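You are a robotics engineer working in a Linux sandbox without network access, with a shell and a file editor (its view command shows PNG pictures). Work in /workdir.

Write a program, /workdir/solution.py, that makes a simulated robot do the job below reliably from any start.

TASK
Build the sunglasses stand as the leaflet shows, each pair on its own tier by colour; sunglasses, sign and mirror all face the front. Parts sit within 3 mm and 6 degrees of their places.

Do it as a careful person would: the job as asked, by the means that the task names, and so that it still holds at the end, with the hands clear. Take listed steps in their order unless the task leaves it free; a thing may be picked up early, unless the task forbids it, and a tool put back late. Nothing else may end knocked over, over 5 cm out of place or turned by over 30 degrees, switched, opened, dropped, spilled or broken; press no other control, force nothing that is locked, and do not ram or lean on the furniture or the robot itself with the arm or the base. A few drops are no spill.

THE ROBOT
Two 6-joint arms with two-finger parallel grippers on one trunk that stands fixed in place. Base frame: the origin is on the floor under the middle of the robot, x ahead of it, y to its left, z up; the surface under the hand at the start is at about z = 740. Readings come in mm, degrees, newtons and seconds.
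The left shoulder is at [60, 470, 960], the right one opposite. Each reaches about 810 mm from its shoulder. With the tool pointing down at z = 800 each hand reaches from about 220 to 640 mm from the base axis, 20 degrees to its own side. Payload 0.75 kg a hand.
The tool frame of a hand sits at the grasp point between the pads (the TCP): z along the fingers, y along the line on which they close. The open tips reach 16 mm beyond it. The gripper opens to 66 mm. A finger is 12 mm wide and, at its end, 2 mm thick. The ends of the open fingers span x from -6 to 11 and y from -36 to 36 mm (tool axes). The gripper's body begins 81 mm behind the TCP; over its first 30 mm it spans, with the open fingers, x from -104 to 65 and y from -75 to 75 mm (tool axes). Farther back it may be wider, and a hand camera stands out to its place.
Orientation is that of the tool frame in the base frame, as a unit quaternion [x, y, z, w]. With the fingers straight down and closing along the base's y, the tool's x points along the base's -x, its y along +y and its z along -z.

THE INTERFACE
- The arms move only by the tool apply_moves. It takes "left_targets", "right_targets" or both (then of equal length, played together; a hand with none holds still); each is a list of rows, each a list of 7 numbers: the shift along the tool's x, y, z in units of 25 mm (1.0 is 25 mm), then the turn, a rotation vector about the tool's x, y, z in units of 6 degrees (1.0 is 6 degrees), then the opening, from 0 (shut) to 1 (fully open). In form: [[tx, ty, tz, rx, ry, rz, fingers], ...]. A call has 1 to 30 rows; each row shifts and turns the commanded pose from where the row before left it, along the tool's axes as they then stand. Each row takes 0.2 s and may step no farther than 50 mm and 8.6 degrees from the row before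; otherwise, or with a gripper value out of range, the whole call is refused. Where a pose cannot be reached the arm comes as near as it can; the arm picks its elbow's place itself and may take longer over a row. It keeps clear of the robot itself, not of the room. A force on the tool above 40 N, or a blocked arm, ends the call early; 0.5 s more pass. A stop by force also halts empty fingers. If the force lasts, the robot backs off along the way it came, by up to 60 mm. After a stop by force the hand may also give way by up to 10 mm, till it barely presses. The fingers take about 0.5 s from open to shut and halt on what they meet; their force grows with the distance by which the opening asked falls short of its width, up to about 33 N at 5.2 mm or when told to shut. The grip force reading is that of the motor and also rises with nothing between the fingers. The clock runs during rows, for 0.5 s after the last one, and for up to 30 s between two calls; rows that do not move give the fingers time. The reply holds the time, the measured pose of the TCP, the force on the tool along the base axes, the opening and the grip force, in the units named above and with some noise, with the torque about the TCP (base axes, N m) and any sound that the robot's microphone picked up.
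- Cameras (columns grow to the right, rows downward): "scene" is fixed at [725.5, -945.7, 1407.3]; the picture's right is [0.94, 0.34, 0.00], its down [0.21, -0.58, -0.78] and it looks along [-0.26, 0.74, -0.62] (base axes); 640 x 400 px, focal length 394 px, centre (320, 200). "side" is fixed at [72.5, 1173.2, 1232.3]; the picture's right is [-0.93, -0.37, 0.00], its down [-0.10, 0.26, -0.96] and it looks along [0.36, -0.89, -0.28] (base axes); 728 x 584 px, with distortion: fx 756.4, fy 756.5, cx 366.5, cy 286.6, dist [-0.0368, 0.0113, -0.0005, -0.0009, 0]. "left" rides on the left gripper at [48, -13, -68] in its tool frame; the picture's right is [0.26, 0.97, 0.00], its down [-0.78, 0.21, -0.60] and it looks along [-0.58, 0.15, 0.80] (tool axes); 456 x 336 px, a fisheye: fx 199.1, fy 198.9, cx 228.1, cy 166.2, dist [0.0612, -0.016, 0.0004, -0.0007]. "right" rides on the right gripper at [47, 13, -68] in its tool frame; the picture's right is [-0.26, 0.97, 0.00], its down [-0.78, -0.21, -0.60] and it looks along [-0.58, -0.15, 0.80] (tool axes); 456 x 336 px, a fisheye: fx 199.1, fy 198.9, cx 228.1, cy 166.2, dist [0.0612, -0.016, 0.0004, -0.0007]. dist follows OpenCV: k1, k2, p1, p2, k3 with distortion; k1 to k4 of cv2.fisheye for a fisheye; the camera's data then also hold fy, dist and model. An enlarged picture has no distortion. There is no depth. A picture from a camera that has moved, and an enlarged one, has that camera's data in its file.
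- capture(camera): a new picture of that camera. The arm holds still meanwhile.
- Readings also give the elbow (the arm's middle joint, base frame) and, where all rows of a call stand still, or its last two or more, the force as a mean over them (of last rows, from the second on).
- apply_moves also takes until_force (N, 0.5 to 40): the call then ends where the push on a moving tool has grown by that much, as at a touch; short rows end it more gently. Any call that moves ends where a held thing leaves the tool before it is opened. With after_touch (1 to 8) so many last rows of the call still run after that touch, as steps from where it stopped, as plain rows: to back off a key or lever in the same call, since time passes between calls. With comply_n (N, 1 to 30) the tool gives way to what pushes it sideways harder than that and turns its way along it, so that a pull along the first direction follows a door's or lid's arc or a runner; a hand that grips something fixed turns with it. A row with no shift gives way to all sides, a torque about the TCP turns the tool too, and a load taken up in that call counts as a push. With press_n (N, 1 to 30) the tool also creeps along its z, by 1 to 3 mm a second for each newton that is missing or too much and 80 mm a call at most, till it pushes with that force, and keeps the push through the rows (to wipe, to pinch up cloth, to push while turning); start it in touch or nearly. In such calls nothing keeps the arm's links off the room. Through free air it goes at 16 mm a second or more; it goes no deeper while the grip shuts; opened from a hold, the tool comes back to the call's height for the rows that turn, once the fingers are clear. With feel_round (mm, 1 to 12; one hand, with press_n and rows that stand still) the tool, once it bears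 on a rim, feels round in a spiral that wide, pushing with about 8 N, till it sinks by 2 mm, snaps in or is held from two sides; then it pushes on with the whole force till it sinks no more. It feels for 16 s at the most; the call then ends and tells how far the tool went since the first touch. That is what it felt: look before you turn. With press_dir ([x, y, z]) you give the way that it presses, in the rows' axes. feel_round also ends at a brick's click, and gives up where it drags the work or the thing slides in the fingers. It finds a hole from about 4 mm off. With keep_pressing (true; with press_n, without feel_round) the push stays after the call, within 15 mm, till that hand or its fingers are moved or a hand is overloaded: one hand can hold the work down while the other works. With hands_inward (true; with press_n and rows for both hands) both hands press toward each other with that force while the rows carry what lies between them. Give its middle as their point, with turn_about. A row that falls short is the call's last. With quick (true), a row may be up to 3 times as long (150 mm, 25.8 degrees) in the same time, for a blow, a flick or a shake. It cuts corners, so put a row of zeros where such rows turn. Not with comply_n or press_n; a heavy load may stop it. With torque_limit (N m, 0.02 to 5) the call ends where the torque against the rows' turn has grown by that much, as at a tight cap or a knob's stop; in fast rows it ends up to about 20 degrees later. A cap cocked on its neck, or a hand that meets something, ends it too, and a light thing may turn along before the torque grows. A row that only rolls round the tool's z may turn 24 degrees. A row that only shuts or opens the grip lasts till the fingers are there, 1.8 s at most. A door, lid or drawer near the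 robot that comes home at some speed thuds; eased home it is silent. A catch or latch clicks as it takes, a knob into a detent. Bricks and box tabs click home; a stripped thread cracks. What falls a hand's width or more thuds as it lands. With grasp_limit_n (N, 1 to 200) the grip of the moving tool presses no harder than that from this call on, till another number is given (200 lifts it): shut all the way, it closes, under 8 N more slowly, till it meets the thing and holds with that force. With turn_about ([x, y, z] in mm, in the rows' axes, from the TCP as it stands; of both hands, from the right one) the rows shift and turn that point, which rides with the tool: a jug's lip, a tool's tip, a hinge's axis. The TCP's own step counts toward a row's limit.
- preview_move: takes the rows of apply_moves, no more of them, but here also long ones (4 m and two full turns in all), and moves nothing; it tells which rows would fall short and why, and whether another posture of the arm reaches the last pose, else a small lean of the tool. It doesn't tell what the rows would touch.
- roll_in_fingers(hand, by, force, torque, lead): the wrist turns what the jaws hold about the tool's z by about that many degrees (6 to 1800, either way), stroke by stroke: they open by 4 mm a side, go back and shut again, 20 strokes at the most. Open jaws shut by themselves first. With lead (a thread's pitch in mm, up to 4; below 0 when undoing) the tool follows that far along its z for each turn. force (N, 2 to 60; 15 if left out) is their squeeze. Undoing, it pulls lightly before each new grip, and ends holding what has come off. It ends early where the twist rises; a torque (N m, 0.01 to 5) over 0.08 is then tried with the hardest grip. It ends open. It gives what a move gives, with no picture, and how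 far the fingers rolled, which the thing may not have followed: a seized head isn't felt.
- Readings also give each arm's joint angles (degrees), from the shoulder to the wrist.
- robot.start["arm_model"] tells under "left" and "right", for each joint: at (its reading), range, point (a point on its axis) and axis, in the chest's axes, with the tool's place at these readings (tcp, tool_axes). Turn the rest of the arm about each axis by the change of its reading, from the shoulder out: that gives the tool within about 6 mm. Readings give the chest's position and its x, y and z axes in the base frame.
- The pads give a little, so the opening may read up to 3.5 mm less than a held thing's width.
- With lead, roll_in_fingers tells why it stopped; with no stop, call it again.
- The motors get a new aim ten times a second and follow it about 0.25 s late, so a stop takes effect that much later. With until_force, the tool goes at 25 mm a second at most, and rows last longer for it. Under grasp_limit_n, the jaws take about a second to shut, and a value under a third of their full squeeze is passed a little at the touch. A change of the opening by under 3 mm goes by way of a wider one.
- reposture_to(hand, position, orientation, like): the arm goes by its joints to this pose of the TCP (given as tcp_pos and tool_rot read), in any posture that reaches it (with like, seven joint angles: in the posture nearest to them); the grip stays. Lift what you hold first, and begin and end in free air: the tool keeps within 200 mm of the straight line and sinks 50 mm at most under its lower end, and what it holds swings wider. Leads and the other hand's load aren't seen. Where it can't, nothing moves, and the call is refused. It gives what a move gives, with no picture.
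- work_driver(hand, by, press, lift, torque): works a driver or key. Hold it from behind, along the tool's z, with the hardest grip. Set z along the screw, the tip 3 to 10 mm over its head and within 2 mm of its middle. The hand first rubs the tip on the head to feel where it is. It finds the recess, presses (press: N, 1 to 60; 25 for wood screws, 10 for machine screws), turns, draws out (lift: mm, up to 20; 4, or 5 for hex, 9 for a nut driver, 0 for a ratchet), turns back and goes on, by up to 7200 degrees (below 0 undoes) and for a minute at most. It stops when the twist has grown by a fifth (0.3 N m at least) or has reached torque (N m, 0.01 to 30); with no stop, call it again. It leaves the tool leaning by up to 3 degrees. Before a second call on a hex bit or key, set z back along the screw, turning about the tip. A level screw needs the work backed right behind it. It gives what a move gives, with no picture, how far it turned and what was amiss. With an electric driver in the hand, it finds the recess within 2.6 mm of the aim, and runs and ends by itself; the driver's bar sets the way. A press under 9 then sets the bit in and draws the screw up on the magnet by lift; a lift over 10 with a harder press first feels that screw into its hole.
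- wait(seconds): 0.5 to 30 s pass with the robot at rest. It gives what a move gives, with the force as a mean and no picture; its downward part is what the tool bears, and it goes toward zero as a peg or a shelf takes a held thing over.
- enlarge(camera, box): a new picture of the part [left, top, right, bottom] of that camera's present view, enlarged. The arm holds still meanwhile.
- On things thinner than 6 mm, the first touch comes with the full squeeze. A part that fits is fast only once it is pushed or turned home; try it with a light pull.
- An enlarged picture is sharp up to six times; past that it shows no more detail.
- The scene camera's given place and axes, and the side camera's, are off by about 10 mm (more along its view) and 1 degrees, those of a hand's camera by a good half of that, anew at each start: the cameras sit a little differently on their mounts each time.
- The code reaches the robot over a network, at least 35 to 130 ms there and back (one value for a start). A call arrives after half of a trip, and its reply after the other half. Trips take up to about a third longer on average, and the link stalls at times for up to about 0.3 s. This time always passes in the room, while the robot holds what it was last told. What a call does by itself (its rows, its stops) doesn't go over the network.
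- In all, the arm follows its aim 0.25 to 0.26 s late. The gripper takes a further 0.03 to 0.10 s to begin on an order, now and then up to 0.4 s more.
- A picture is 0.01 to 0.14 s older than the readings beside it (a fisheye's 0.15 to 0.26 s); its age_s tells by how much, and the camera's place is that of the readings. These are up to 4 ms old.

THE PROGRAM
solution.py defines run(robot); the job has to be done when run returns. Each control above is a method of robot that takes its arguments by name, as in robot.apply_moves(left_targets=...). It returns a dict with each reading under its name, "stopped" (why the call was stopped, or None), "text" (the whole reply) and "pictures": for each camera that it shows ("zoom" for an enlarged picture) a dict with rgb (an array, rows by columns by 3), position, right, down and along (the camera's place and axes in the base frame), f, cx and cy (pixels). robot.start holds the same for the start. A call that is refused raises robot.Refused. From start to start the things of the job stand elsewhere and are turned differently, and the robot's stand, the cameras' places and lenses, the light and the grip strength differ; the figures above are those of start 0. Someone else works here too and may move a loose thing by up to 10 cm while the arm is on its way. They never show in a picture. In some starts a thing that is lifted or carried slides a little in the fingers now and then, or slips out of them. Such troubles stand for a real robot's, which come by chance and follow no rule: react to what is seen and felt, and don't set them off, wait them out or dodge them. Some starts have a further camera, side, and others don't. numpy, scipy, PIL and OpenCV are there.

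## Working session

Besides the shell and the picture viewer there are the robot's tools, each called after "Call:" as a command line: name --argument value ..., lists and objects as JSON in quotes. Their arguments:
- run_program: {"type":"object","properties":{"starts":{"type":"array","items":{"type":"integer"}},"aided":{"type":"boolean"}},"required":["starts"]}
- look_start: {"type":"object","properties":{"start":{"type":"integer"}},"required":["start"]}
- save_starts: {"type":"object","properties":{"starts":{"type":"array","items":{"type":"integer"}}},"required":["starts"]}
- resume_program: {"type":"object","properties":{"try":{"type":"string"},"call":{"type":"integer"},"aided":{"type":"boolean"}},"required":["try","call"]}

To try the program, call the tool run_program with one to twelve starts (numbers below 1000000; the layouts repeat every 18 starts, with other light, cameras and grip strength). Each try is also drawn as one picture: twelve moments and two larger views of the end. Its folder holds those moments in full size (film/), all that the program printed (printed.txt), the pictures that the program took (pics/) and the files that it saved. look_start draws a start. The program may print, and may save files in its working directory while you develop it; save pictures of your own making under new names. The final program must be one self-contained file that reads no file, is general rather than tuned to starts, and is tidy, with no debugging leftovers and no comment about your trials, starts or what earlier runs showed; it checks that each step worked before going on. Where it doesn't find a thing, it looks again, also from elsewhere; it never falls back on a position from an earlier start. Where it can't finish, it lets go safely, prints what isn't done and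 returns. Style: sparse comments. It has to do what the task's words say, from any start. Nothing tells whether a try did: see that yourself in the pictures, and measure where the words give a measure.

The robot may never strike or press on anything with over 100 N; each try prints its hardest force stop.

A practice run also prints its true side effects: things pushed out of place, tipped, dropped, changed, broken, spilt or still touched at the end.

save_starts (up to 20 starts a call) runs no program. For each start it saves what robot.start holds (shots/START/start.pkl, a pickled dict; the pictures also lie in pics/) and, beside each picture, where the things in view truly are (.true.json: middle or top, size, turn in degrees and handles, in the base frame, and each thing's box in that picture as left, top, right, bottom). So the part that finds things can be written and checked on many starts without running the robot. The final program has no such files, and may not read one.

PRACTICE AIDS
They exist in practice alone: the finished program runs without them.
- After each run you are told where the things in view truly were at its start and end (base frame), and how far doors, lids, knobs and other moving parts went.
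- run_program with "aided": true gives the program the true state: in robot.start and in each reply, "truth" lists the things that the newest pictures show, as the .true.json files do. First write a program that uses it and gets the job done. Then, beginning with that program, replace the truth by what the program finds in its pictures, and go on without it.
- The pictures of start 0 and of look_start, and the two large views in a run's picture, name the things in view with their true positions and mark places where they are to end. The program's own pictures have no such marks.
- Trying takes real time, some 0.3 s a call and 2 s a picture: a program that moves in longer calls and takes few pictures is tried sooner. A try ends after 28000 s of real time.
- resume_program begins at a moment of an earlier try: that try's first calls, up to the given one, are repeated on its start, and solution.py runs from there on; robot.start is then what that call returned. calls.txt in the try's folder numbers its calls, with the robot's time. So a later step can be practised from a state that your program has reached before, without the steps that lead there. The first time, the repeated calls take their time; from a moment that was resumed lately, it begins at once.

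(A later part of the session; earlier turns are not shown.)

```bash
cd /workdir && cat src/f_world.py src/g_plan.py
```

```text
from c_parts import *  #D
from e_arm import *  #D

# ---------------------------------------------------------------- what is known of the arms and the parts

CALIBRATION_DOUBT = np.r_[[2.5, 2, 2, 3, 2, 3], [0, 0.15, 0.3, 0.5, 0.8, 0], [3, 3, 3, 0.3, 0.3, 0.3], LOCAL_DOUBT,
                          [4, 4, 9, 0.6, 0.6, 0.6]]
MODEL_DOUBT = np.array([0.15, 0.15, 0.2, 0.2, 0.2, 0.15])


def on_table(shift, turn):
    return np.array([shift, shift, 0.2, 0.1, 0.1, turn])


class Part:
    """A thing and its pose: in the base frame, or in the tool's frame while a hand holds it."""

    def __init__(self, kind, shape, T, span):
        self.kind, self.shape, self.T, self.span = kind, shape, T, span
        self.hand, self.built, self.score = None, False, 0.0
        self.parent = self.place = None

    def where(self):
        return self.hand.tool() @ self.T if self.hand else self.T


class World:
    """One Kalman filter over both arms' calibration and the poses of all parts."""

    def __init__(self, arms):
        self.arms, self.parts, self.cov = arms, [], np.zeros((0, 0))
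        for arm in arms:
            arm.span, arm.seen_from = self.extend(CALIBRATION), arm.q
            self.cov[arm.span, arm.span] = np.diag(CALIBRATION_DOUBT ** 2)

    def extend(self, n):
        self.cov = np.pad(self.cov, (0, n))
        return slice(len(self.cov) - n, len(self.cov))

    def add(self, kind, T, doubt):
        part = Part(kind, SHAPES[kind], T, self.extend(6))
        self.parts.append(part)
        self.put(part, T, doubt)
        return part

    def put(self, part, T, doubt, hand=None, link=None):
        """Sets a part's pose anew; link tells how it moves with the filter's other numbers."""
        part.T, part.hand = T, hand
        link = np.zeros((6, len(self.cov))) if link is None else link
        shared = link @ self.cov
        own = shared @ link.T
        self.cov[part.span], self.cov[:, part.span] = shared, shared.T
        self.cov[part.span, part.span] = own
        self.blur([part], doubt)

    def tie(self, part, parent, T, doubt):
        """Sets a part at the pose T in another's frame."""
        link = np.zeros((6, len(self.cov)))
        link[:, parent.span] = adjoint(inv(T))
        self.put(part, parent.T @ T, doubt, None, link)

    def blur(self, parts, doubt):
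        """Adds a shared doubt, given along the axes of the base or, for a held part, at the fingertips."""
        frame, root = pose(PINCH if parts[0].hand else parts[0].T[:3, 3]), np.zeros((len(self.cov), 6))
        for part in parts:
            root[part.span] = adjoint(inv(part.T) @ frame) * doubt
        self.cov += root @ root.T

    def age(self, arm, kept=1.0):
        """The part of an arm's error that the calibration lacks changes as the arm moves or bears a load."""
        way = norm((arm.q - arm.seen_from) * [1, 1, 1, 0.7, 0.7, 0.4])
        kept *= np.exp(-(way / 50) ** 2 - way / 400 - 0.001)
        rows = np.arange(arm.span.start, arm.span.stop)
        local = rows[LOCAL]
        self.cov[local] *= kept
        self.cov[:, local] *= kept
        self.cov[local, local] += (1 - kept ** 2) * LOCAL_DOUBT ** 2
        self.cov[rows, rows] += (1 - kept ** 2) * (0.01 * CALIBRATION_DOUBT) ** 2
        arm.cal[LOCAL] *= kept
        arm.seen_from = arm.q

    def predict(self, arm, part):
        """A part's pose in an arm's camera, and how that depends on the filter's numbers."""
        link = np.zeros((6, len(self.cov)))
        if part.span:
            link[:, part.span] = np.eye(6)
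        if part.hand is arm:
            T = inv(arm.eye()) @ part.T
            link[:, arm.span][:, MOUNT] = -adjoint(inv(T))
        else:
            T = inv(arm.camera()) @ part.T
            link[:, arm.span] = -adjoint(inv(part.T)) @ arm.sensitivity()
        return T, link

    def absorb(self, arm, part, fit):
        total = np.zeros(len(self.cov))
        for _ in range(2):
            T, link = self.predict(arm, part)
            sight = unit(inv(T)[:3, 3] - part.shape.centre)
            floor = np.diag(MODEL_DOUBT ** 2)
            floor[:3, :3] += np.outer(sight, sight) * (0.003 * norm(T[:3, 3])) ** 2
            floor *= max(1, fit.strain / 2.5) ** 4
            shared = self.cov @ link.T
            gain = shared @ np.linalg.inv(np.eye(6) + fit.info @ (link @ shared + floor))
            step = gain @ (fit.info @ (twist(inv(T) @ fit.T) + link @ total) + fit.pull) - total
            total += step
            for other in self.arms:
                other.cal += step[other.span]
            for other in self.parts:
                other.T = other.T @ nudge(step[other.span])
        self.cov -= gain @ fit.info @ shared.T
        self.cov = (self.cov + self.cov.T) / 2
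        part.score = fit.score

    def screens(self, arm, part):
        """The solids that may hide a part from an arm's camera, in that camera's frame."""
        view = inv(arm.camera())
        solids = [moved(fingers(other.width, -60).screen, view @ other.tool()) for other in self.arms]
        target = app(view @ part.where(), part.shape.centre)
        for other in self.parts:
            T = view @ other.where()
            centre = app(T, other.shape.centre)
            along = np.clip(centre @ target / (target @ target), 0, 1)
            if other is not part and norm(centre - along * target) < other.shape.radius + along * part.shape.radius:
                solids.append(moved(other.shape.screen, T))
        return np.concatenate(solids)

    def fit(self, arm, pic, part, extra=0.0):
        T, link = self.predict(arm, part)
        cov = 2 * link @ self.cov @ link.T + np.diag((2 * MODEL_DOUBT) ** 2) + extra
        return Fit(pic, part.shape, T, cov, self.screens(arm, part))

    def locate_camera(self, arm, pic):
        """Finds how the camera sits on the hand, from a picture of the fingers."""
        tips = Part("fingers", fingers(arm.width), np.eye(4), None)
        tips.hand = arm
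        T, link = self.predict(arm, tips)
        fit = Fit(pic, tips.shape, T, link @ self.cov @ link.T + np.diag(MODEL_DOUBT ** 2), tips.shape.core[:0])
        if fit.score > 0.25:
            self.absorb(arm, tips, fit)
        return fit

    def silhouettes(self, arm, pic, parts):
        mask, view = np.zeros(pic.rgb.shape[:2], np.uint8), inv(arm.camera())
        hulls = [app(inv(arm.eye()), points) for points in np.split(fingers(arm.width, -45).edges[:, :3], 2)]
        for part in parts:
            hulls += list(app(view @ part.where(), part.shape.corners).reshape(-1, 8, 3))
        for points in hulls:
            if points[:, 2].min() > 1:
                cv2.fillConvexPoly(mask, cv2.convexHull(pic.project(points).clip(-9000, 9000).astype(np.int32)), 1)
        return cv2.dilate(mask, np.ones((5, 5), np.uint8)) > 0

    def proposals(self, arm, pic, shape, rest, known, allowed):
        """Poses on the table at which the shape's spots fall on unexplained patches of their own tint."""
        spots = shape.spots[shape.spots[:, 3:6] @ rest[2, :3] > -0.9]
        spots = spots[RNG.permutation(len(spots))[:90]]
        points, normals, tints = app(rest, spots[:, :3]), spots[:, 3:6] @ rest[:3, :3].T, spots[:, 6].astype(int)
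        key, camera = tints.min(), arm.camera()
        masks = {t: cv2.morphologyEx(np.uint8(pic.tints[t] > 0.5), cv2.MORPH_OPEN, np.ones((2, 2))) for t in set(tints)}
        pixels = np.argwhere(masks[key] & ~known)[:, ::-1]
        if len(pixels) < 60:
            return []
        costs = np.full((ANY + 1, *(pic.size[::-1] + 2)), 0.45, np.float32)
        for tint, mask in masks.items():
            gap = cv2.distanceTransform(1 - mask, cv2.DIST_L2, 3) * (camera[2, 3] - TABLE) / pic.f[0]
            costs[tint, 1:-1, 1:-1] = np.where(known, 0.45, np.minimum(gap / 4, 1))

        def cost(cloud):
            T = inv(camera) @ pose(np.c_[cloud[:, :2], np.full(len(cloud), TABLE)], spin(2, cloud[:, 2]))
            uv = np.clip(np.rint(pic.project(app(T, points))) + 1, 0, pic.size + 1).astype(int)
            facing = (unit(inv(T)[:, None, :3, 3] - points) * normals).sum(2) > 0.1
            weight = np.where(facing, 1, 0.3 if shape.plain else 0.01)
            return (weight * costs[tints, uv[..., 1], uv[..., 0]]).sum(1) / weight.sum(1)

        yaw, anchor = RNG.uniform(0, 360, 2000), RNG.choice(points[tints == key], 2000)
        rays = pic.rays(RNG.choice(pixels, 2000)) @ camera[:3, :3].T
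        hits = camera[:3, 3] + rays * (TABLE + anchor[:, 2:] - camera[2, 3]) / np.minimum(rays[:, 2:], -0.05)
        cloud = np.c_[(hits - (spin(2, yaw) @ anchor[..., None])[..., 0])[:, :2], yaw]
        for keep, jitter in ((24, 8), (18, 5), (12, 3), (8, 1.5), (6, 0)):
            cloud = cloud[allowed(cloud[:, :2])]
            if not len(cloud):
                return []
            value, leaders = cost(cloud), []
            while len(leaders) < keep and value.min() < (0.7 if jitter else 0.3):
                leaders.append(cloud[value.argmin()])
                offset = cloud - leaders[-1]
                turn = (offset[:, 2] + shape.period / 2) % shape.period - shape.period / 2
                value[(norm(offset[:, :2], axis=1) < 0.25 * shape.radius) & (abs(turn) < 25)] = 1
            cloud = np.repeat(np.reshape(leaders, (-1, 3)), 40 if jitter else 1, 0)
            spread = jitter * np.r_[[max(1, shape.radius / 90)] * 2, 1] * (np.arange(len(cloud)) % 40 > 0)[:, None]
            cloud = cloud + spread * RNG.normal(size=cloud.shape)
        return [flat(x, y, TABLE, yaw) @ rest for x, y, yaw in cloud]

    def guess(self, arm, pic, kind, T):
        """Fits a shape near a pose that was proposed from this same picture."""
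        part = Part(kind, SHAPES[kind], T, None)
        seen, link = self.predict(arm, part)
        root = adjoint(inv(T) @ pose(T[:3, 3])) * on_table(60, 30)
        sight, up = unit(inv(seen)[:3, 3] - part.shape.centre), T[2, :3]
        info = np.linalg.inv(2 * link @ self.cov @ link.T + root @ root.T + np.diag(MODEL_DOUBT ** 2))
        across = (np.eye(3) - np.outer(sight, sight)) @ adjoint(pose(-part.shape.centre))[:3]
        info += across.T @ across / (2.5 + (part.shape.radius / 70) ** 2) ** 2
        info[3:, 3:] += np.outer(up, up) / 5 ** 2
        return Fit(pic, part.shape, seen, np.linalg.inv(info), self.screens(arm, part))

    def search(self, arm, pic, wanted, allowed):
        """Adds the parts that this picture shows, of the wanted (kind, resting pose) pairs."""
        known, found = self.silhouettes(arm, pic, self.parts), []
        fits = [(self.guess(arm, pic, kind, T), kind, rest) for kind, rest in wanted
                for T in self.proposals(arm, pic, SHAPES[kind], rest, known, allowed)]
        self.tried = [(f, k, arm.camera() @ f.T) for f, k, _ in fits if f.n]  #D
        for fit, kind, rest in sorted(fits, key=lambda f: -(f[0].score + f[0].weakest / 2) * f[0].fill):
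            if fit.score < 0.44 or fit.weakest < 0.3 or fit.fill < 0.5 or fit.n < 40 or not self.missing(kind):
                continue
            if kind in SLOTS and fit.facing < 0.15:
                continue
            uv = pic.project(app(fit.T, SHAPES[kind].spots[:, :3]))
            shows = pic.inside(uv, 0)
            if shows.mean() < 0.75 or known[tuple(uv[shows].astype(int).T[::-1])].mean() > 0.45:
                continue
            level = arm.camera() @ fit.T @ inv(rest)
            doubt = on_table(60, 30) + (kind == "leaflet") * np.array([0, 0, 4, 1.5, 1.5, 0])
            part = self.add(kind, flat(*level[:2, 3], TABLE, heading(level[:3, 0])) @ rest, doubt)
            self.absorb(arm, part, fit)
            found.append(part)
            known = self.silhouettes(arm, pic, self.parts)
        return found

    def missing(self, kind):
        return COUNT[kind] - sum(part.kind == kind for part in self.parts)
from f_world import *  #D

# ---------------------------------------------------------------- room to move

FINGER = np.array([[x, y, z, r] for z, y, r, xs in (
    (14.5, 1.2, 1.5, (0, 3.3, 6.7)), (9, 2.9, 2.8, (-1.5, 3, 7.5)), (1, 4.9, 4, (-3, 2.5, 7.5)),
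    (-10, 7.8, 6, (-5.5, 1.5, 8)), (-24, 11, 9.5, (-8, 8)), (-42, 13, 13, (-11, 10)), (-62, 13, 15, (-13, 12)))
    for x in xs])
BODY = np.array([[x, y, -98, 18] for x in (-14, 14) for y in (-60, -30, 0, 30, 60)] + [
    [-80, -16, -130, 30], [-80, 16, -130, 30], [-48, 0, -135, 22], [38, 0, -100, 12], [0, 0, -140, 35], [0, 0, -190, 40]])
ROOM = np.array([[0, 0, 500, 120, 600, 500], [0, 0, 455, 165, 520, 455], [0, 0, TABLE - 500, 2000, 2000, 500]])


def spheres(opening, arm=None, load=None):
    """The hand, and the corners and edges of what it carries, as spheres in the tool's frame."""
    finger = FINGER + [0, opening / 2, 0, 0]
    balls = [finger, finger * [1, -1, 1, 1], BODY, [[*app(arm.mount, [0, 0, -9]), 17] if arm else [53, 0, -75, 22]]]
    if load:
        shape, T = load
        points = np.r_[shape.corners[:24], shape.edges[::max(1, len(shape.edges) // 70), :3]]
        balls.append(np.c_[app(T, points), np.zeros(len(points))])
    return np.vstack(balls)


def limb(arm, q, balls):
    """The hand's spheres and the forearm's in the base frame, for each posture: middles and radii."""
    _, places, _ = arm.chain(q + arm.error(q))
    forearm = np.linspace(places[..., 3, :], places[..., 2, :], 5, axis=-2)
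    return np.concatenate([app(arm.tool(q), balls[:, :3]), forearm], -2), np.r_[balls[:, 3], [38] * 5]


class Obstacles:
    def __init__(self, things, balls=(np.zeros((0, 3)), []), room=ROOM):
        """From (shape, pose) pairs and spheres."""
        self.frames = inv(np.concatenate([pose(balls[0]), *(T @ shape.frames for shape, T in things), pose(room[:, :3])]))
        self.halves = np.concatenate([0 * balls[0], *(shape.halves for shape, T in things), room[:, 3:]])
        self.radii = np.pad(balls[1], (0, len(self.halves) - len(balls[1])))

    def distance(self, points, radii=0.0, table=True):
        """The least gap to any box, for each row of points."""
        middle = points.reshape(-1, 3).mean(0)
        reach = norm(points - middle, axis=-1).max() + np.max(radii) + 50 + self.radii
        near = norm(np.maximum(abs(app(self.frames, middle[None])[:, 0]) - self.halves, 0), axis=1) < reach
        near[-1] &= table
        gap, flat_points = np.full(points.size // 3, 100.0), points.reshape(-1, 3).T.astype(np.float32)
        for rows in np.array_split(np.flatnonzero(near), 1 + near.sum() * len(gap) // 300000):
            frames = self.frames[rows].astype(np.float32)
            out = abs(frames[:, :3, :3] @ flat_points + frames[:, :3, 3:]) - self.halves[rows, :, None].astype(np.float32)
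            gaps = np.sqrt((np.maximum(out, 0) ** 2).sum(1)) + np.minimum(out.max(1), 0) - self.radii[rows, None]
            gap = np.minimum(gap, gaps.min(0, initial=100))
        return np.minimum((gap.reshape(points.shape[:-1]) - radii).min(-1), 50.0)

    def clearance(self, arm, q, balls, table=True):
        """The gap between the obstacles and the hand or forearm, for each posture."""
        return self.distance(*limb(arm, q, balls), table)


def reachable(arm, T):
    """The postures for these tool poses, and how much ease each has left (below 0: out of reach)."""
    q = arm.joints(T)
    apart = norm(T[..., :2, 3] - arm.shoulder[:2], axis=-1)
    return q, np.minimum(arm.ease(q), (apart - 190) / 3)


def route(arm, goal, obstacles, balls):
    """Joint waypoints to the goal that keep well clear of things, lifting or drawing back the hand as needed."""
    nodes = [arm.q, goal]
    for T in arm.tool(np.array(nodes)):
        inward = unit((arm.shoulder - T[:3, 3]) * [1, 1, 0])
        shifts = [up * Z + back * inward for up, back in ((45, 0), (110, 0), (100, 60), (190, 110), (20, 130))]
        q, ease = reachable(arm, pose(shifts) @ T)
        nodes += list(q[ease > -4])
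    nodes += [arm.home, np.r_[goal[0], arm.home[1:]], np.r_[arm.q[0], arm.home[1:]]]
    known = {}

    def length(i, j):
        return norm((nodes[i] - nodes[j]) * [1, 1, 1, 0.5, 0.5, 0.25]) + 6

    def risk(i, j):
        if (i, j) not in known:
            q = np.linspace(nodes[i], nodes[j], 3 + int(length(i, j) / 2.2))
            gap, tips = obstacles.clearance(arm, q, balls), arm.fk(q)[:, :3, 3]
            needed = np.minimum(22, np.min([g - 1 + 0.2 * norm(tips - p, axis=1) for g, p in ends], axis=0))
            known[i, j] = 12 * np.maximum(needed - gap, 0).max() + 1000 * (gap < np.minimum(needed - 2, 3)).any()
        return known[i, j]

    ends = list(zip(obstacles.clearance(arm, np.array(nodes[:2]), balls), arm.fk(np.array(nodes[:2]))[:, :3, 3]))
    paths = [(0, *via, 1) for n in range(3) for via in itertools.permutations(range(2, len(nodes)), n)]
    best, chosen = 1000, None
    for cost, path in sorted((sum(length(*leg) for leg in itertools.pairwise(path)), path) for path in paths):
        for leg in itertools.pairwise(path):
            cost += risk(*leg) if cost < best else 0
        if cost < best:
            best, chosen = cost, path
    return chosen and [nodes[i] for i in chosen[1:]]


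def pointing(yaw, tilt):
    """The tool's axes when it points down, leaning by tilt towards the heading yaw, with the camera trailing."""
    return spin(2, yaw) @ spin(1, -tilt) @ np.diag([-1.0, 1, -1])


def viewpoints(arm, target, distance, obstacles, balls, slope=0):
    """Postures from which the camera sees the target past the fingers, the steepest and easiest first."""
    turn, tilt, scale = lattice((0, -25, 25, -50, 50), (-10, 5, 20, 35, 50, 65), (1, 0.85, 1.2)).T
    R = pointing(heading(target - arm.shoulder) + turn, tilt)
    sight = unit([-0.24, 0.1 * arm.side, 1])
    T = pose(target - (R @ (arm.mount[:3, 3] + np.outer(distance * scale, sight))[..., None])[..., 0], R)
    q, ease = reachable(arm, T)
    cost = abs(tilt + 14 - slope) + 0.3 * abs(turn) + 100 * abs(scale - 1) + 3 * np.maximum(8 - ease, 0)
    for i in np.argsort(cost):
        if ease[i] > 0 and obstacles.clearance(arm, q[i:i + 1], balls)[0] > 25:
            yield cost[i], q[i]


# ---------------------------------------------------------------- grips

ROUGH = 30


def pair(x, y, z, axis, width, cost=ROUGH):
    return [((x, y, z), axis, width, cost), ((-x, -y, z), axis, width, cost)]


def bar_pinches(high, end):
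    return [((0, 0, high), Y, 24, 0), *pair(30, 0, high, Y, 24), *pair(end, 0, high, Y, 24, ROUGH + 10)]


def glasses_pinches(half):
    return [((0, 0, half + 8), Y, 6, 0), *pair(64, 0, half + 4, Y, 6),
            *(((x, y, half + 11), X, 3.2, ROUGH) for x in (-69.5, 69.5) for y in (30, 70))]


PINCHES = {  # where the pads meet the part, the axis along which they close, the width there, and a cost
    "plinth": [((0, 8, 30), X, 24, 0), ((0, 20, 50), X, 12, 25), ((0, 26, 62), Y, 22, 29)],
    "beam": [((0, 0, 7.5), X, 28, 0), ((0, 0, 19.5), Y, 48, 20), *pair(0, 42, 6.5, X, 28),
             *pair(8, 42, 6, Z, 12), *pair(-8, 42, 6, Z, 12), ((0, 0, 14), X, 28, ROUGH)],
    "temple bar": [*bar_pinches(7.5, 62), *pair(30, 0, 5, Z, 10), *pair(0, 7, 5, Z, 10)],
    "grooved bar": [*bar_pinches(9, 50), *pair(30, 8, 7.5, Z, 15), *pair(-30, 8, 7.5, Z, 15), *pair(0, 8, 7.5, Z, 15)],
    "post": [((0, 0, 40), X, 24, 0), ((0, 0, 40), Y, 48, 6), ((0, 0, 74), X, 12, 20), ((0, 0, 74), Y, 22, 20),
             ((0, 0, 15), X, 24, ROUGH), ((0, 0, 15), Y, 48, ROUGH)],
    "cap": [((0, 0, 40), Y, 37.7, 0), ((0, 0, 40), X, 51.7, 8), ((0, 0, 22), Y, 37.7, ROUGH), ((0, 0, 22), X, 51.7, ROUGH),
            *pair(10, 0, 26.7, Z, 53.5), *pair(0, 5, 26.7, Z, 53.5)],
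    "sign": [((0, 0, 19), Y, 5, 0), *pair(31, 0, 17, Y, 5), ((0, 0, -2), Y, 5, ROUGH),
             *pair(26, 2.5, 9, Z, 38), *pair(-26, 2.5, 9, Z, 38)],
    "mirror": [((0, 0, 50), Y, 6.2, 0), *pair(36, 0, 46, Y, 6.2), *pair(38, 0, 22, Y, 6.2),
               *pair(0, 2.5, -6, X, 36), *pair(28, 2.5, 31, Z, 62), *pair(-28, 2.5, 31, Z, 62)],
    "yellow sunglasses": glasses_pinches(21.5), "teal sunglasses": glasses_pinches(21), "pink sunglasses": glasses_pinches(23)}


class Grips:
    """All the ways to hold one kind of part: tool poses in its frame, leaning about the line between the pads.
    A bar far out may be met askew: the shutting fingers then turn it."""

    def __init__(self, kind):
        rows = []
        for (point, axis, width, cost), side, tilt in itertools.product(PINCHES[kind], (1, -1), range(-180, 180, 9)):
            down = Y if axis is Z else -Z
            grip = pose(point, np.c_[np.cross(side * axis, down), side * axis, down] @ spin(1, tilt)) @ pose(-PINCH)
            for skew in (0, -20, 20, -35, 35, -44, 44) if "bar" in kind and axis is Y and 26 < abs(tilt) < 55 else (0,):
                rows.append((about(point, skew) @ grip, grip, width, min(width + 14 + 0.75 * abs(skew), OPEN), skew,
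                             cost + 1.5 * abs(skew)))
        columns = [np.array(column) for column in zip(*rows)]
        poses, openings = columns[0], columns[3]
        own, hands = Obstacles([(SHAPES[kind], np.eye(4))], room=ROOM[:0]), np.array([spheres(o) for o in openings])
        free = own.distance(app(poses @ pose(np.outer([0, -15, -35], Z))[:, None], hands[..., :3]), hands[..., 3]).min(0) > 1
        self.poses, self.squared, self.widths, self.openings, self.skews, self.costs = (c[free] for c in columns)
        self.firm = (self.costs < ROUGH) & (self.skews == 0)
        lowest = (app(self.squared, hands[free, :, :3])[..., 2] - hands[free, :, 3]).min(1)
        self.upright = (self.squared[:, 2, 2] < -0.55) & (lowest > 0.5) & (kind not in SLOTS)
        points, bodies = (app(self.poses, p[None]) for p in (PINCH, -120 * Z))
        crossed = abs(self.poses[:, :3, 1] @ self.poses[:, :3, 1].T) < 0.5
        self.shareable = (crossed | (norm(points - points[:, 0], axis=2) > 20)) & (norm(bodies - bodies[:, 0], axis=2) > 195)


def access(arm, T, openings, obstacles, rise, margin=0):
    """What it costs the open hand to go to each of these poses from above (infinite where it cannot)."""
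    cost, rows = np.full(len(T), np.inf), np.flatnonzero((T[:, 2, 2] < 0.2) & (abs(T[:, 2, 1]) < 0.5))
    q, ease = reachable(arm, raised(T[rows], np.array([0, 0.25, 0.6, 1])[:, None] * rise))
    ease, tilt = ease.min(0), np.degrees(np.arctan2(T[rows, 2, 0], -T[rows, 2, 2]))
    usable = (ease > margin) & (abs(q[0] - q[-1]).max(1) < 50)
    for opening in set(openings[rows[usable]]):
        some, balls = usable & (openings[rows] == opening), spheres(opening, arm)
        height = (app(T[rows[some]], balls[:, :3])[..., 2] - balls[:, 3] * np.where(balls[:, 3] > 5, 1.25, 1)).min(1)
        some[some] = height > TABLE + 0.5 + margin / 2
        if some.any():
            gap = obstacles.clearance(arm, q[:, some], balls, False).min(0)
            cost[rows[some]] = np.where(gap > 2 + margin / 2, 2.5 * np.maximum(12 - gap, 0), np.inf)
    cost[rows] += 1.5 * np.maximum(12 - ease, 0) + 0.12 * abs(tilt) + 0.1 * abs(tilt - 20)
    return cost
```

```bash
cd /workdir && cat src/h_cell.py src/i_hands.py
```

```text
from g_plan import *  #D
import dbg  #D

# ---------------------------------------------------------------- looking and moving

class Cell(World):
    """The two arms at the table: they look, find things and move without touching them."""

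    def __init__(self, robot):
        super().__init__([Arm(robot, "right"), Arm(robot, "left")])
        self.lost = []
        for arm in self.arms:
            arm.home = arm.ik(pose((310, arm.side * 540, 1040), pointing(arm.side * 15, 0)))

    def obstacles(self, *but, more=(), **others):
        things = [(part.shape, part.T) for part in self.parts if not part.hand and part not in but]
        return Obstacles(things + [*more], **others)

    def hand(self, arm):
        return spheres(max(arm.opening, arm.width), arm, arm.held and (arm.held.shape, arm.held.T))

    def other(self, arm):
        return self.arms[arm is self.arms[0]]

    def travel(self, arm, goal, alone=True):
        """Takes an arm to a posture by a free way; unless both are to work together, the other makes room."""
        other = self.other(arm)
        if alone and abs(other.q - other.home).max() > 5:
            self.travel(other, other.home, False)
        if arm.adrift:
            arm.anchor()
        path = route(arm, goal, self.obstacles(balls=limb(other, other.q, self.hand(other))), self.hand(arm))
        if not path:
            raise Trouble("no free way for the %s arm" % arm.name)
        if arm.move(path):
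            raise Trouble("the %s arm was stopped on its way" % arm.name)

    def reach(self, arm, T, pace=0.5, push=None):
        """Moves the tool to the pose T in a straight line."""
        here = arm.tool()
        way = twist(inv(here) @ T)
        n = 1 + int(max(norm(way[:3]) / 12, norm(way[3:]) / 4))
        q, ease = reachable(arm, np.array([here @ nudge(way * (i + 1) / n) for i in range(n)]))
        if ease.min() < -9:
            raise Trouble("out of the %s arm's reach" % arm.name)
        if arm.move(q, pace, push):
            raise Trouble("the %s arm was stopped" % arm.name)

    def look(self, arm, points, *first):
        """Takes a picture of these points and refines the poses of the known parts in it; tells which fitted."""
        pic = arm.zoom(points)
        self.age(arm)
        middle, fits, absent = np.mean(points, 0), {}, []
        nearest = sorted(self.parts, key=lambda p: norm(app(p.where(), p.shape.centre) - middle))
        for part in [*first, *(p for p in nearest if p not in first and p.hand in (None, arm))]:
            cam = app(self.predict(arm, part)[0], part.shape.edges[::9, :3])
            if len(fits) < 7 and (pic.inside(pic.project(cam)) & (cam[:, 2] > 15)).mean() > 0.25 * (part not in first):
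                fits[part] = fit = self.track(arm, pic, part)
                plain = fit.expected > 0.5 and np.median(cam[:, 2]) < 430 and part.kind not in ("holder", "leaflet")
                if plain and not (fit.good or part.built or part.hand) and fit.score < 0.3 and fit.fill < 0.75:
                    absent.append(part)
        dbg.looked(self, arm, pic, fits)  #D
        for part in absent:
            self.forget(part)
        if any(self.missing(kind) for kind in SHAPES):
            self.discover(arm, pic)
        return [part for part, fit in fits.items() if fit.good]

    def track(self, arm, pic, part):
        """Fits a part where it should be; failing that, a loose or held part is sought a little farther off."""
        fit = self.fit(arm, pic, part)
        if not fit.good and not part.built and (fit.expected > 0.4 or part.hand):
            before = self.cov.copy()
            self.blur([part], np.array([6, 1, 6, 4, 12, 3]) if part.hand else on_table(9, 7))
            wider = self.fit(arm, pic, part)
            if wider.good and wider.score > 0.42:
                fit = wider
                dbg.log("  wider", part.kind)  #D
            else:
                self.cov = before
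        if fit.good:
            self.absorb(arm, part, fit)
        if part.kind in SLOTS and fit.score > 0.45 and fit.facing < -0.3 and not (part.hand or part.built):
            dbg.log("  flip", part.kind)  #D
            self.tie(part, part, HALF_TURN, on_table(0.5, 0.5))
        return fit

    def forget(self, part):
        dbg.log("  forget", part.kind, part.where()[:3, 3])  #D
        self.lost.append(part.where()[:3, 3])
        self.parts.remove(part)

    def view(self, target, distance, slope=0, skip=0):
        """Takes the better placed arm to where it sees the target; tells which, or None."""
        obstacles = self.obstacles()
        options = [(cost + 15 * (arm.side * target[1] < 0), i, q) for i, arm in enumerate(self.arms) for cost, q in
                   itertools.islice(viewpoints(arm, target, distance, obstacles, self.hand(arm), slope), skip, skip + 1)]
        if not options:
            return None
        _, i, q = min(options, key=lambda option: option[0])
        self.travel(self.arms[i], q)
        return self.arms[i]

    def scan(self, target, distance=330, slope=0, skip=0, span=0.58):
        arm = self.view(target, distance, slope, skip)
        if arm:
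            self.look(arm, target + span * distance * lattice((-1, 1), (-1, 1), (0,)) @ arm.camera()[:3, :3].T)

    def discover(self, arm, pic):
        wanted = [(kind, pose((0, 0, HOLDER_TOP * (kind in SLOTS)))) for kind in SHAPES
                  if self.missing(kind) and kind != "holder"]
        found = self.search(arm, pic, wanted, lambda xy: (abs(xy - [540, -60]) < [340, 720]).all(1))
        for part in [part for part in found if part.kind in SLOTS][:1]:
            self.place_holder(part)
        dbg.found(self, arm, pic, found)  #D

    def the(self, kind):
        return next((part for part in self.parts if part.kind == kind), None)

    def place_holder(self, part):
        """The holder stands under the sign or the mirror, with the other of the two in its second slot."""
        holder = self.the("holder") or self.add("holder", part.T, np.ones(6))
        self.tie(holder, part, inv(SLOTS[part.kind]), on_table(0.5, 0.5))
        for kind in SLOTS:
            other = self.the(kind) or self.add(kind, part.T, np.ones(6))
            if not (other is part or other.built or other.hand):
                self.tie(other, holder, SLOTS[kind], on_table(0.5, 0.5))

    def survey(self):
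        for arm in self.arms:
            for opening in (24, OPEN):
                arm.jaws(opening)
                self.locate_camera(arm, arm.enlarge([120, 60, 336, 276]))
        for x, y in [(360, 330), (380, 110), (560, 110), (560, 350)]:
            self.scan(np.array([x, y, TABLE + 15]))
        for y in (240, 450, 0, -250, -500):
            if self.missing("leaflet"):
                self.scan(np.array([740, y, TABLE + 130]), 500, 65, span=0.7)
        for x, y in [(560, -110), (360, -130), (350, -350), (370, -550), (530, -520), (520, -320), (690, -520),
                     (690, -310), (690, -110)]:
            self.scan(np.array([x, y, TABLE + 15]))
        self.find_missing()

    def find_missing(self):
        """Looks for what is missing, first near where it was lost, then all over and from other sides."""
        spots = lattice((330, 490, 650), range(450, -601, -175), (TABLE + 15,))
        for distance, slope, skip in ((330, 0, 0), (300, 30, 1), (420, 50, 2)):
            near = self.lost[-1] if self.lost else np.array([400, 500, 0])
            for spot in [near * [1, 1, 0] + spots[0] * Z, *sorted(spots, key=lambda spot: norm((spot - near)[:2]))]:
                if not any(self.missing(kind) for kind in SHAPES):
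                    return
                self.scan(spot, distance, slope, skip)
from h_cell import *  #D

# ---------------------------------------------------------------- picking and placing

GRIPS = {kind: Grips(kind) for kind in PINCHES}
HOVER = 55
IN_GRIP = np.array([0.7, 0.15, 0.7, 0.3, 1.5, 0.3])


def behind(T, distance):
    return T @ pose(np.multiply.outer(distance, -Z))


class Hands(Cell):
    """Picks parts up, slides them, sets them down and passes them from hand to hand."""

    def costs(self, kind, T, obstacles, rise=HOVER, only=True):
        """What each grip of each arm costs on a part that lies at T."""
        grips = GRIPS[kind]
        rows, costs = np.flatnonzero(only & (grips.costs >= 0)), np.full((2, len(grips.costs)), np.inf)
        costs[:, rows] = [access(arm, T @ grips.poses[rows], grips.openings[rows], obstacles, rise) for arm in self.arms]
        return costs + grips.costs

    def watch(self, arm, part, *others, around=None):
        points = app(part.where(), part.shape.corners)
        if around is not None:
            points = np.r_[points, app(around, lattice((-45, 45), (-45, 45), (-25, 10)))]
        return self.look(arm, points, part, *others)

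    def check_held(self, arm, *others, around=None):
        self.blur([arm.held], IN_GRIP)
        seen = self.watch(arm, arm.held, *others, around=around)
        if arm.held not in seen:
            raise Trouble("the %s does not show in the hand" % arm.held.kind)
        return seen

    def close_on(self, part, arm, g, skew=0):
        """Takes the open hand the last way to a grip and shuts it; a skewed hand turns the part square to the pads."""
        grips = GRIPS[part.kind]
        grip, width, opening = grips.squared[g], grips.widths[g], arm.opening
        point = app(grip, PINCH)
        for _ in range(4):
            self.reach(arm, part.T @ about(point, skew) @ grip, 0.3)
            miss = app(inv(part.T) @ arm.tool(), PINCH) - point
            dbg.log("  at grip", miss)  #D
            if norm(miss[:2]) < 2 and abs(miss[2]) < 1.2:
                break
        arm.jaws(0)
        dbg.log("  width", arm.width, width)  #D
        if not -4.5 < arm.width - width < 2 + 0.4 * abs(skew) or arm.width < 1:
            arm.jaws(opening)
            raise Trouble("the fingers missed the %s" % part.kind)
        shift = app(inv(arm.tool()) @ part.T, point) - PINCH
        left = np.sign(skew) * np.clip(3 * (arm.width - width + 0.8), 0, abs(skew))
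        doubt = np.array([2, 0.3, 2, 0.6, 2, 0.6]) + abs(skew) * np.array([0.05, 0.02, 0.03, 0.1, 0.05, 0.1])
        self.put(part, pose(shift * [1, 0, 1]) @ inv(about(point, left) @ grip), doubt, arm)
        arm.held, arm.grip, arm.wide = part, g, opening

    def grasp(self, part, arm, g, skew=0):
        """Takes the open hand down to a part by sight and grips it."""
        grips = GRIPS[part.kind]
        dbg.log("GRASP", part.kind, arm.name, g, part.T[:3, 3], "tilt", np.degrees(np.arcsin((part.T @ grips.poses[g])[2, 0])).round(), "skew", grips.skews[g], "at", app(grips.poses[g], PINCH))  #D
        grip, arm.opening = about(app(grips.poses[g], PINCH), skew) @ grips.poses[g], grips.openings[g] + 0.5 * abs(skew)
        self.travel(arm, arm.joints(raised(part.T @ grip, HOVER)))
        self.blur([part], on_table(1, 1))
        if part not in self.watch(arm, part):
            raise Trouble("the %s is not where it was" % part.kind)
        if np.isinf(access(arm, (part.T @ grip)[None], np.array([arm.opening]), self.obstacles(part), HOVER, -4)[0]):
            raise Trouble("the %s has moved" % part.kind)
        self.reach(arm, raised(part.T @ grip, 25))
        self.reach(arm, raised(part.T @ grip, 5 + 0.4 * abs(grips.skews[g])))
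        if part not in self.watch(arm, part):
            raise Trouble("the %s does not show between the fingers" % part.kind)
        self.close_on(part, arm, g, skew + grips.skews[g])

    def pick(self, part, arm, g):
        self.grasp(part, arm, g)
        self.reach(arm, raised(arm.tool(), HOVER - 10))
        self.check_held(arm)
        dbg.log("  held", twist(pose(-PINCH) @ part.T @ GRIPS[part.kind].squared[g] @ pose(PINCH)))  #D

    def carry(self, arm, goal, pace=0.2, push=None):
        """Takes the held part to a pose; tells by how much the readings miss it."""
        self.reach(arm, goal @ inv(arm.held.T), pace, push)
        miss = twist(inv(goal) @ arm.held.where())
        dbg.log("  carry", " " if push is None else "T", miss, arm.force)  #D
        return miss

    def release(self, arm):
        part, T = arm.held, arm.held.where()
        arm.jaws(arm.wide)
        arm.held = None
        self.put(part, T, np.array([2, 2, 2, 1, 1, 1.5]))
        return part

    def drag(self, part, arm, g, goal, skew=0):
        """Slides a part over the table in the grip, without lifting it."""
        self.grasp(part, arm, g, skew)
        lead = np.zeros(3)
        for _ in range(4):
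            self.carry(arm, pose(lead) @ goal, 0.15, 0)
            miss = (goal - part.where())[:3, 3] * [1, 1, 0]
            lead += 0.8 * miss
            if norm(miss) < 4 or norm(lead) > 40:
                break
        arm.relax()
        self.release(arm)
        self.put(part, flat(*part.T[:2, 3], TABLE + HOLDER_TOP * (part.kind in SLOTS), heading(part.T[:3, 0])),
                 on_table(4, 4))
        if part.kind in SLOTS:
            self.place_holder(part)
        self.reach(arm, raised(arm.tool(), HOVER))
        self.watch(arm, part)

    def set_down(self, arm, goal):
        self.travel(arm, arm.joints(raised(goal, 35) @ inv(arm.held.T)))
        self.check_held(arm)
        self.carry(arm, raised(goal, 7))
        self.carry(arm, raised(goal, -1), push=2)
        part = self.release(arm)
        self.put(part, flat(*part.T[:2, 3], TABLE, heading(part.T[:3, 0])), on_table(3, 2))
        self.reach(arm, raised(arm.tool(), HOVER))
        self.watch(arm, part)

    def meeting(self, giver, costs):
        """A pose in the air for the held part and a grip on it for the other hand, given what each grip costs."""
        part, taker, obstacles = giver.held, self.other(giver), self.obstacles()
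        grips, own = GRIPS[part.kind], spheres(giver.wide, giver)
        own = Obstacles([], (app(inv(part.T), own[:, :3]), own[:, 3]), ROOM[:0])
        hands = np.array([spheres(opening, taker) for opening in grips.openings])
        gaps = own.distance(app(behind(grips.poses, np.array([[0], [20], [45]])), hands[..., :3]), hands[..., 3]).min(0)
        costs = np.where((gaps > 7) & (grips.skews == 0), costs + 2 * np.maximum(25 - gaps, 0), np.inf)
        T = pose(RNG.uniform((300, -200, 850), (540, 200, 1150), (5000, 3)), Rotation.random(5000, RNG).as_matrix())

        def effort(arm, tools):
            q, ease = reachable(arm, behind(tools, np.array([[0], [45]])))
            ease = np.where(abs(q[0] - q[1]).max(1) < 30, ease.min(0), -1)
            return q, np.where(ease > 3, 1.5 * np.maximum(20 - ease, 0) + 15 * (1 + tools[:, 2, 2]), np.inf)

        q, cost = effort(giver, T @ inv(part.T))
        rows = np.flatnonzero(np.isfinite(cost))
        rows = rows[obstacles.clearance(giver, q[:, rows], self.hand(giver)).min(0) > 35]
        best = (np.inf,)
        for g in np.argsort(costs)[:60]:
            if costs[g] < best[0]:
                other_q, total = effort(taker, T[rows] @ grips.poses[g])
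                total += cost[rows] + costs[g]
                for i in np.argsort(total)[:6]:
                    arms = Obstacles([], limb(giver, q[0, rows[i]], spheres(giver.wide, giver)[-len(BODY):]))
                    if (total[i] < best[0] and obstacles.clearance(taker, other_q[:, i], hands[g]).min() > 35
                            and arms.clearance(taker, other_q[:, i], hands[g][-len(BODY):]).min() > 25):
                        best = total[i], q[0, rows[i]], g
        if np.isinf(best[0]):
            raise Trouble("no way to pass the %s to the other hand" % part.kind)
        dbg.log("PASS", part.kind, giver.name, round(best[0]), "gap", gaps[best[2]].round(), giver.tool(best[1])[:3, 3], "at", app(grips.poses[best[2]], PINCH))  #D
        return best[1:]

    def hand_over(self, giver, costs):
        part, taker = giver.held, self.other(giver)
        q, g = self.meeting(giver, costs)
        self.travel(giver, q)
        self.check_held(giver)
        hold, grip, taker.opening = part.T, GRIPS[part.kind].poses[g], GRIPS[part.kind].openings[g]
        self.put(part, part.where(), np.array([3, 3, 3, 1, 1, 1]))
        giver.held = None
        try:
            self.travel(taker, taker.joints(behind(part.T @ grip, 45)), False)
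            for distance in (22, 4):
                if part not in self.watch(taker, part):
                    raise Trouble("the %s does not show in the other hand" % part.kind)
                self.reach(taker, behind(part.T @ grip, distance), 0.3)
            self.close_on(part, taker, g)
        except Trouble:
            if part not in self.parts:
                self.parts.append(part)
            self.put(part, hold, IN_GRIP, giver)
            giver.held = part
            self.reach(taker, behind(taker.tool(), 25))
            raise
        giver.jaws(giver.wide)
        self.reach(giver, behind(giver.tool(), 45), 0.3)
        self.travel(giver, giver.home, False)
        self.check_held(taker)
```

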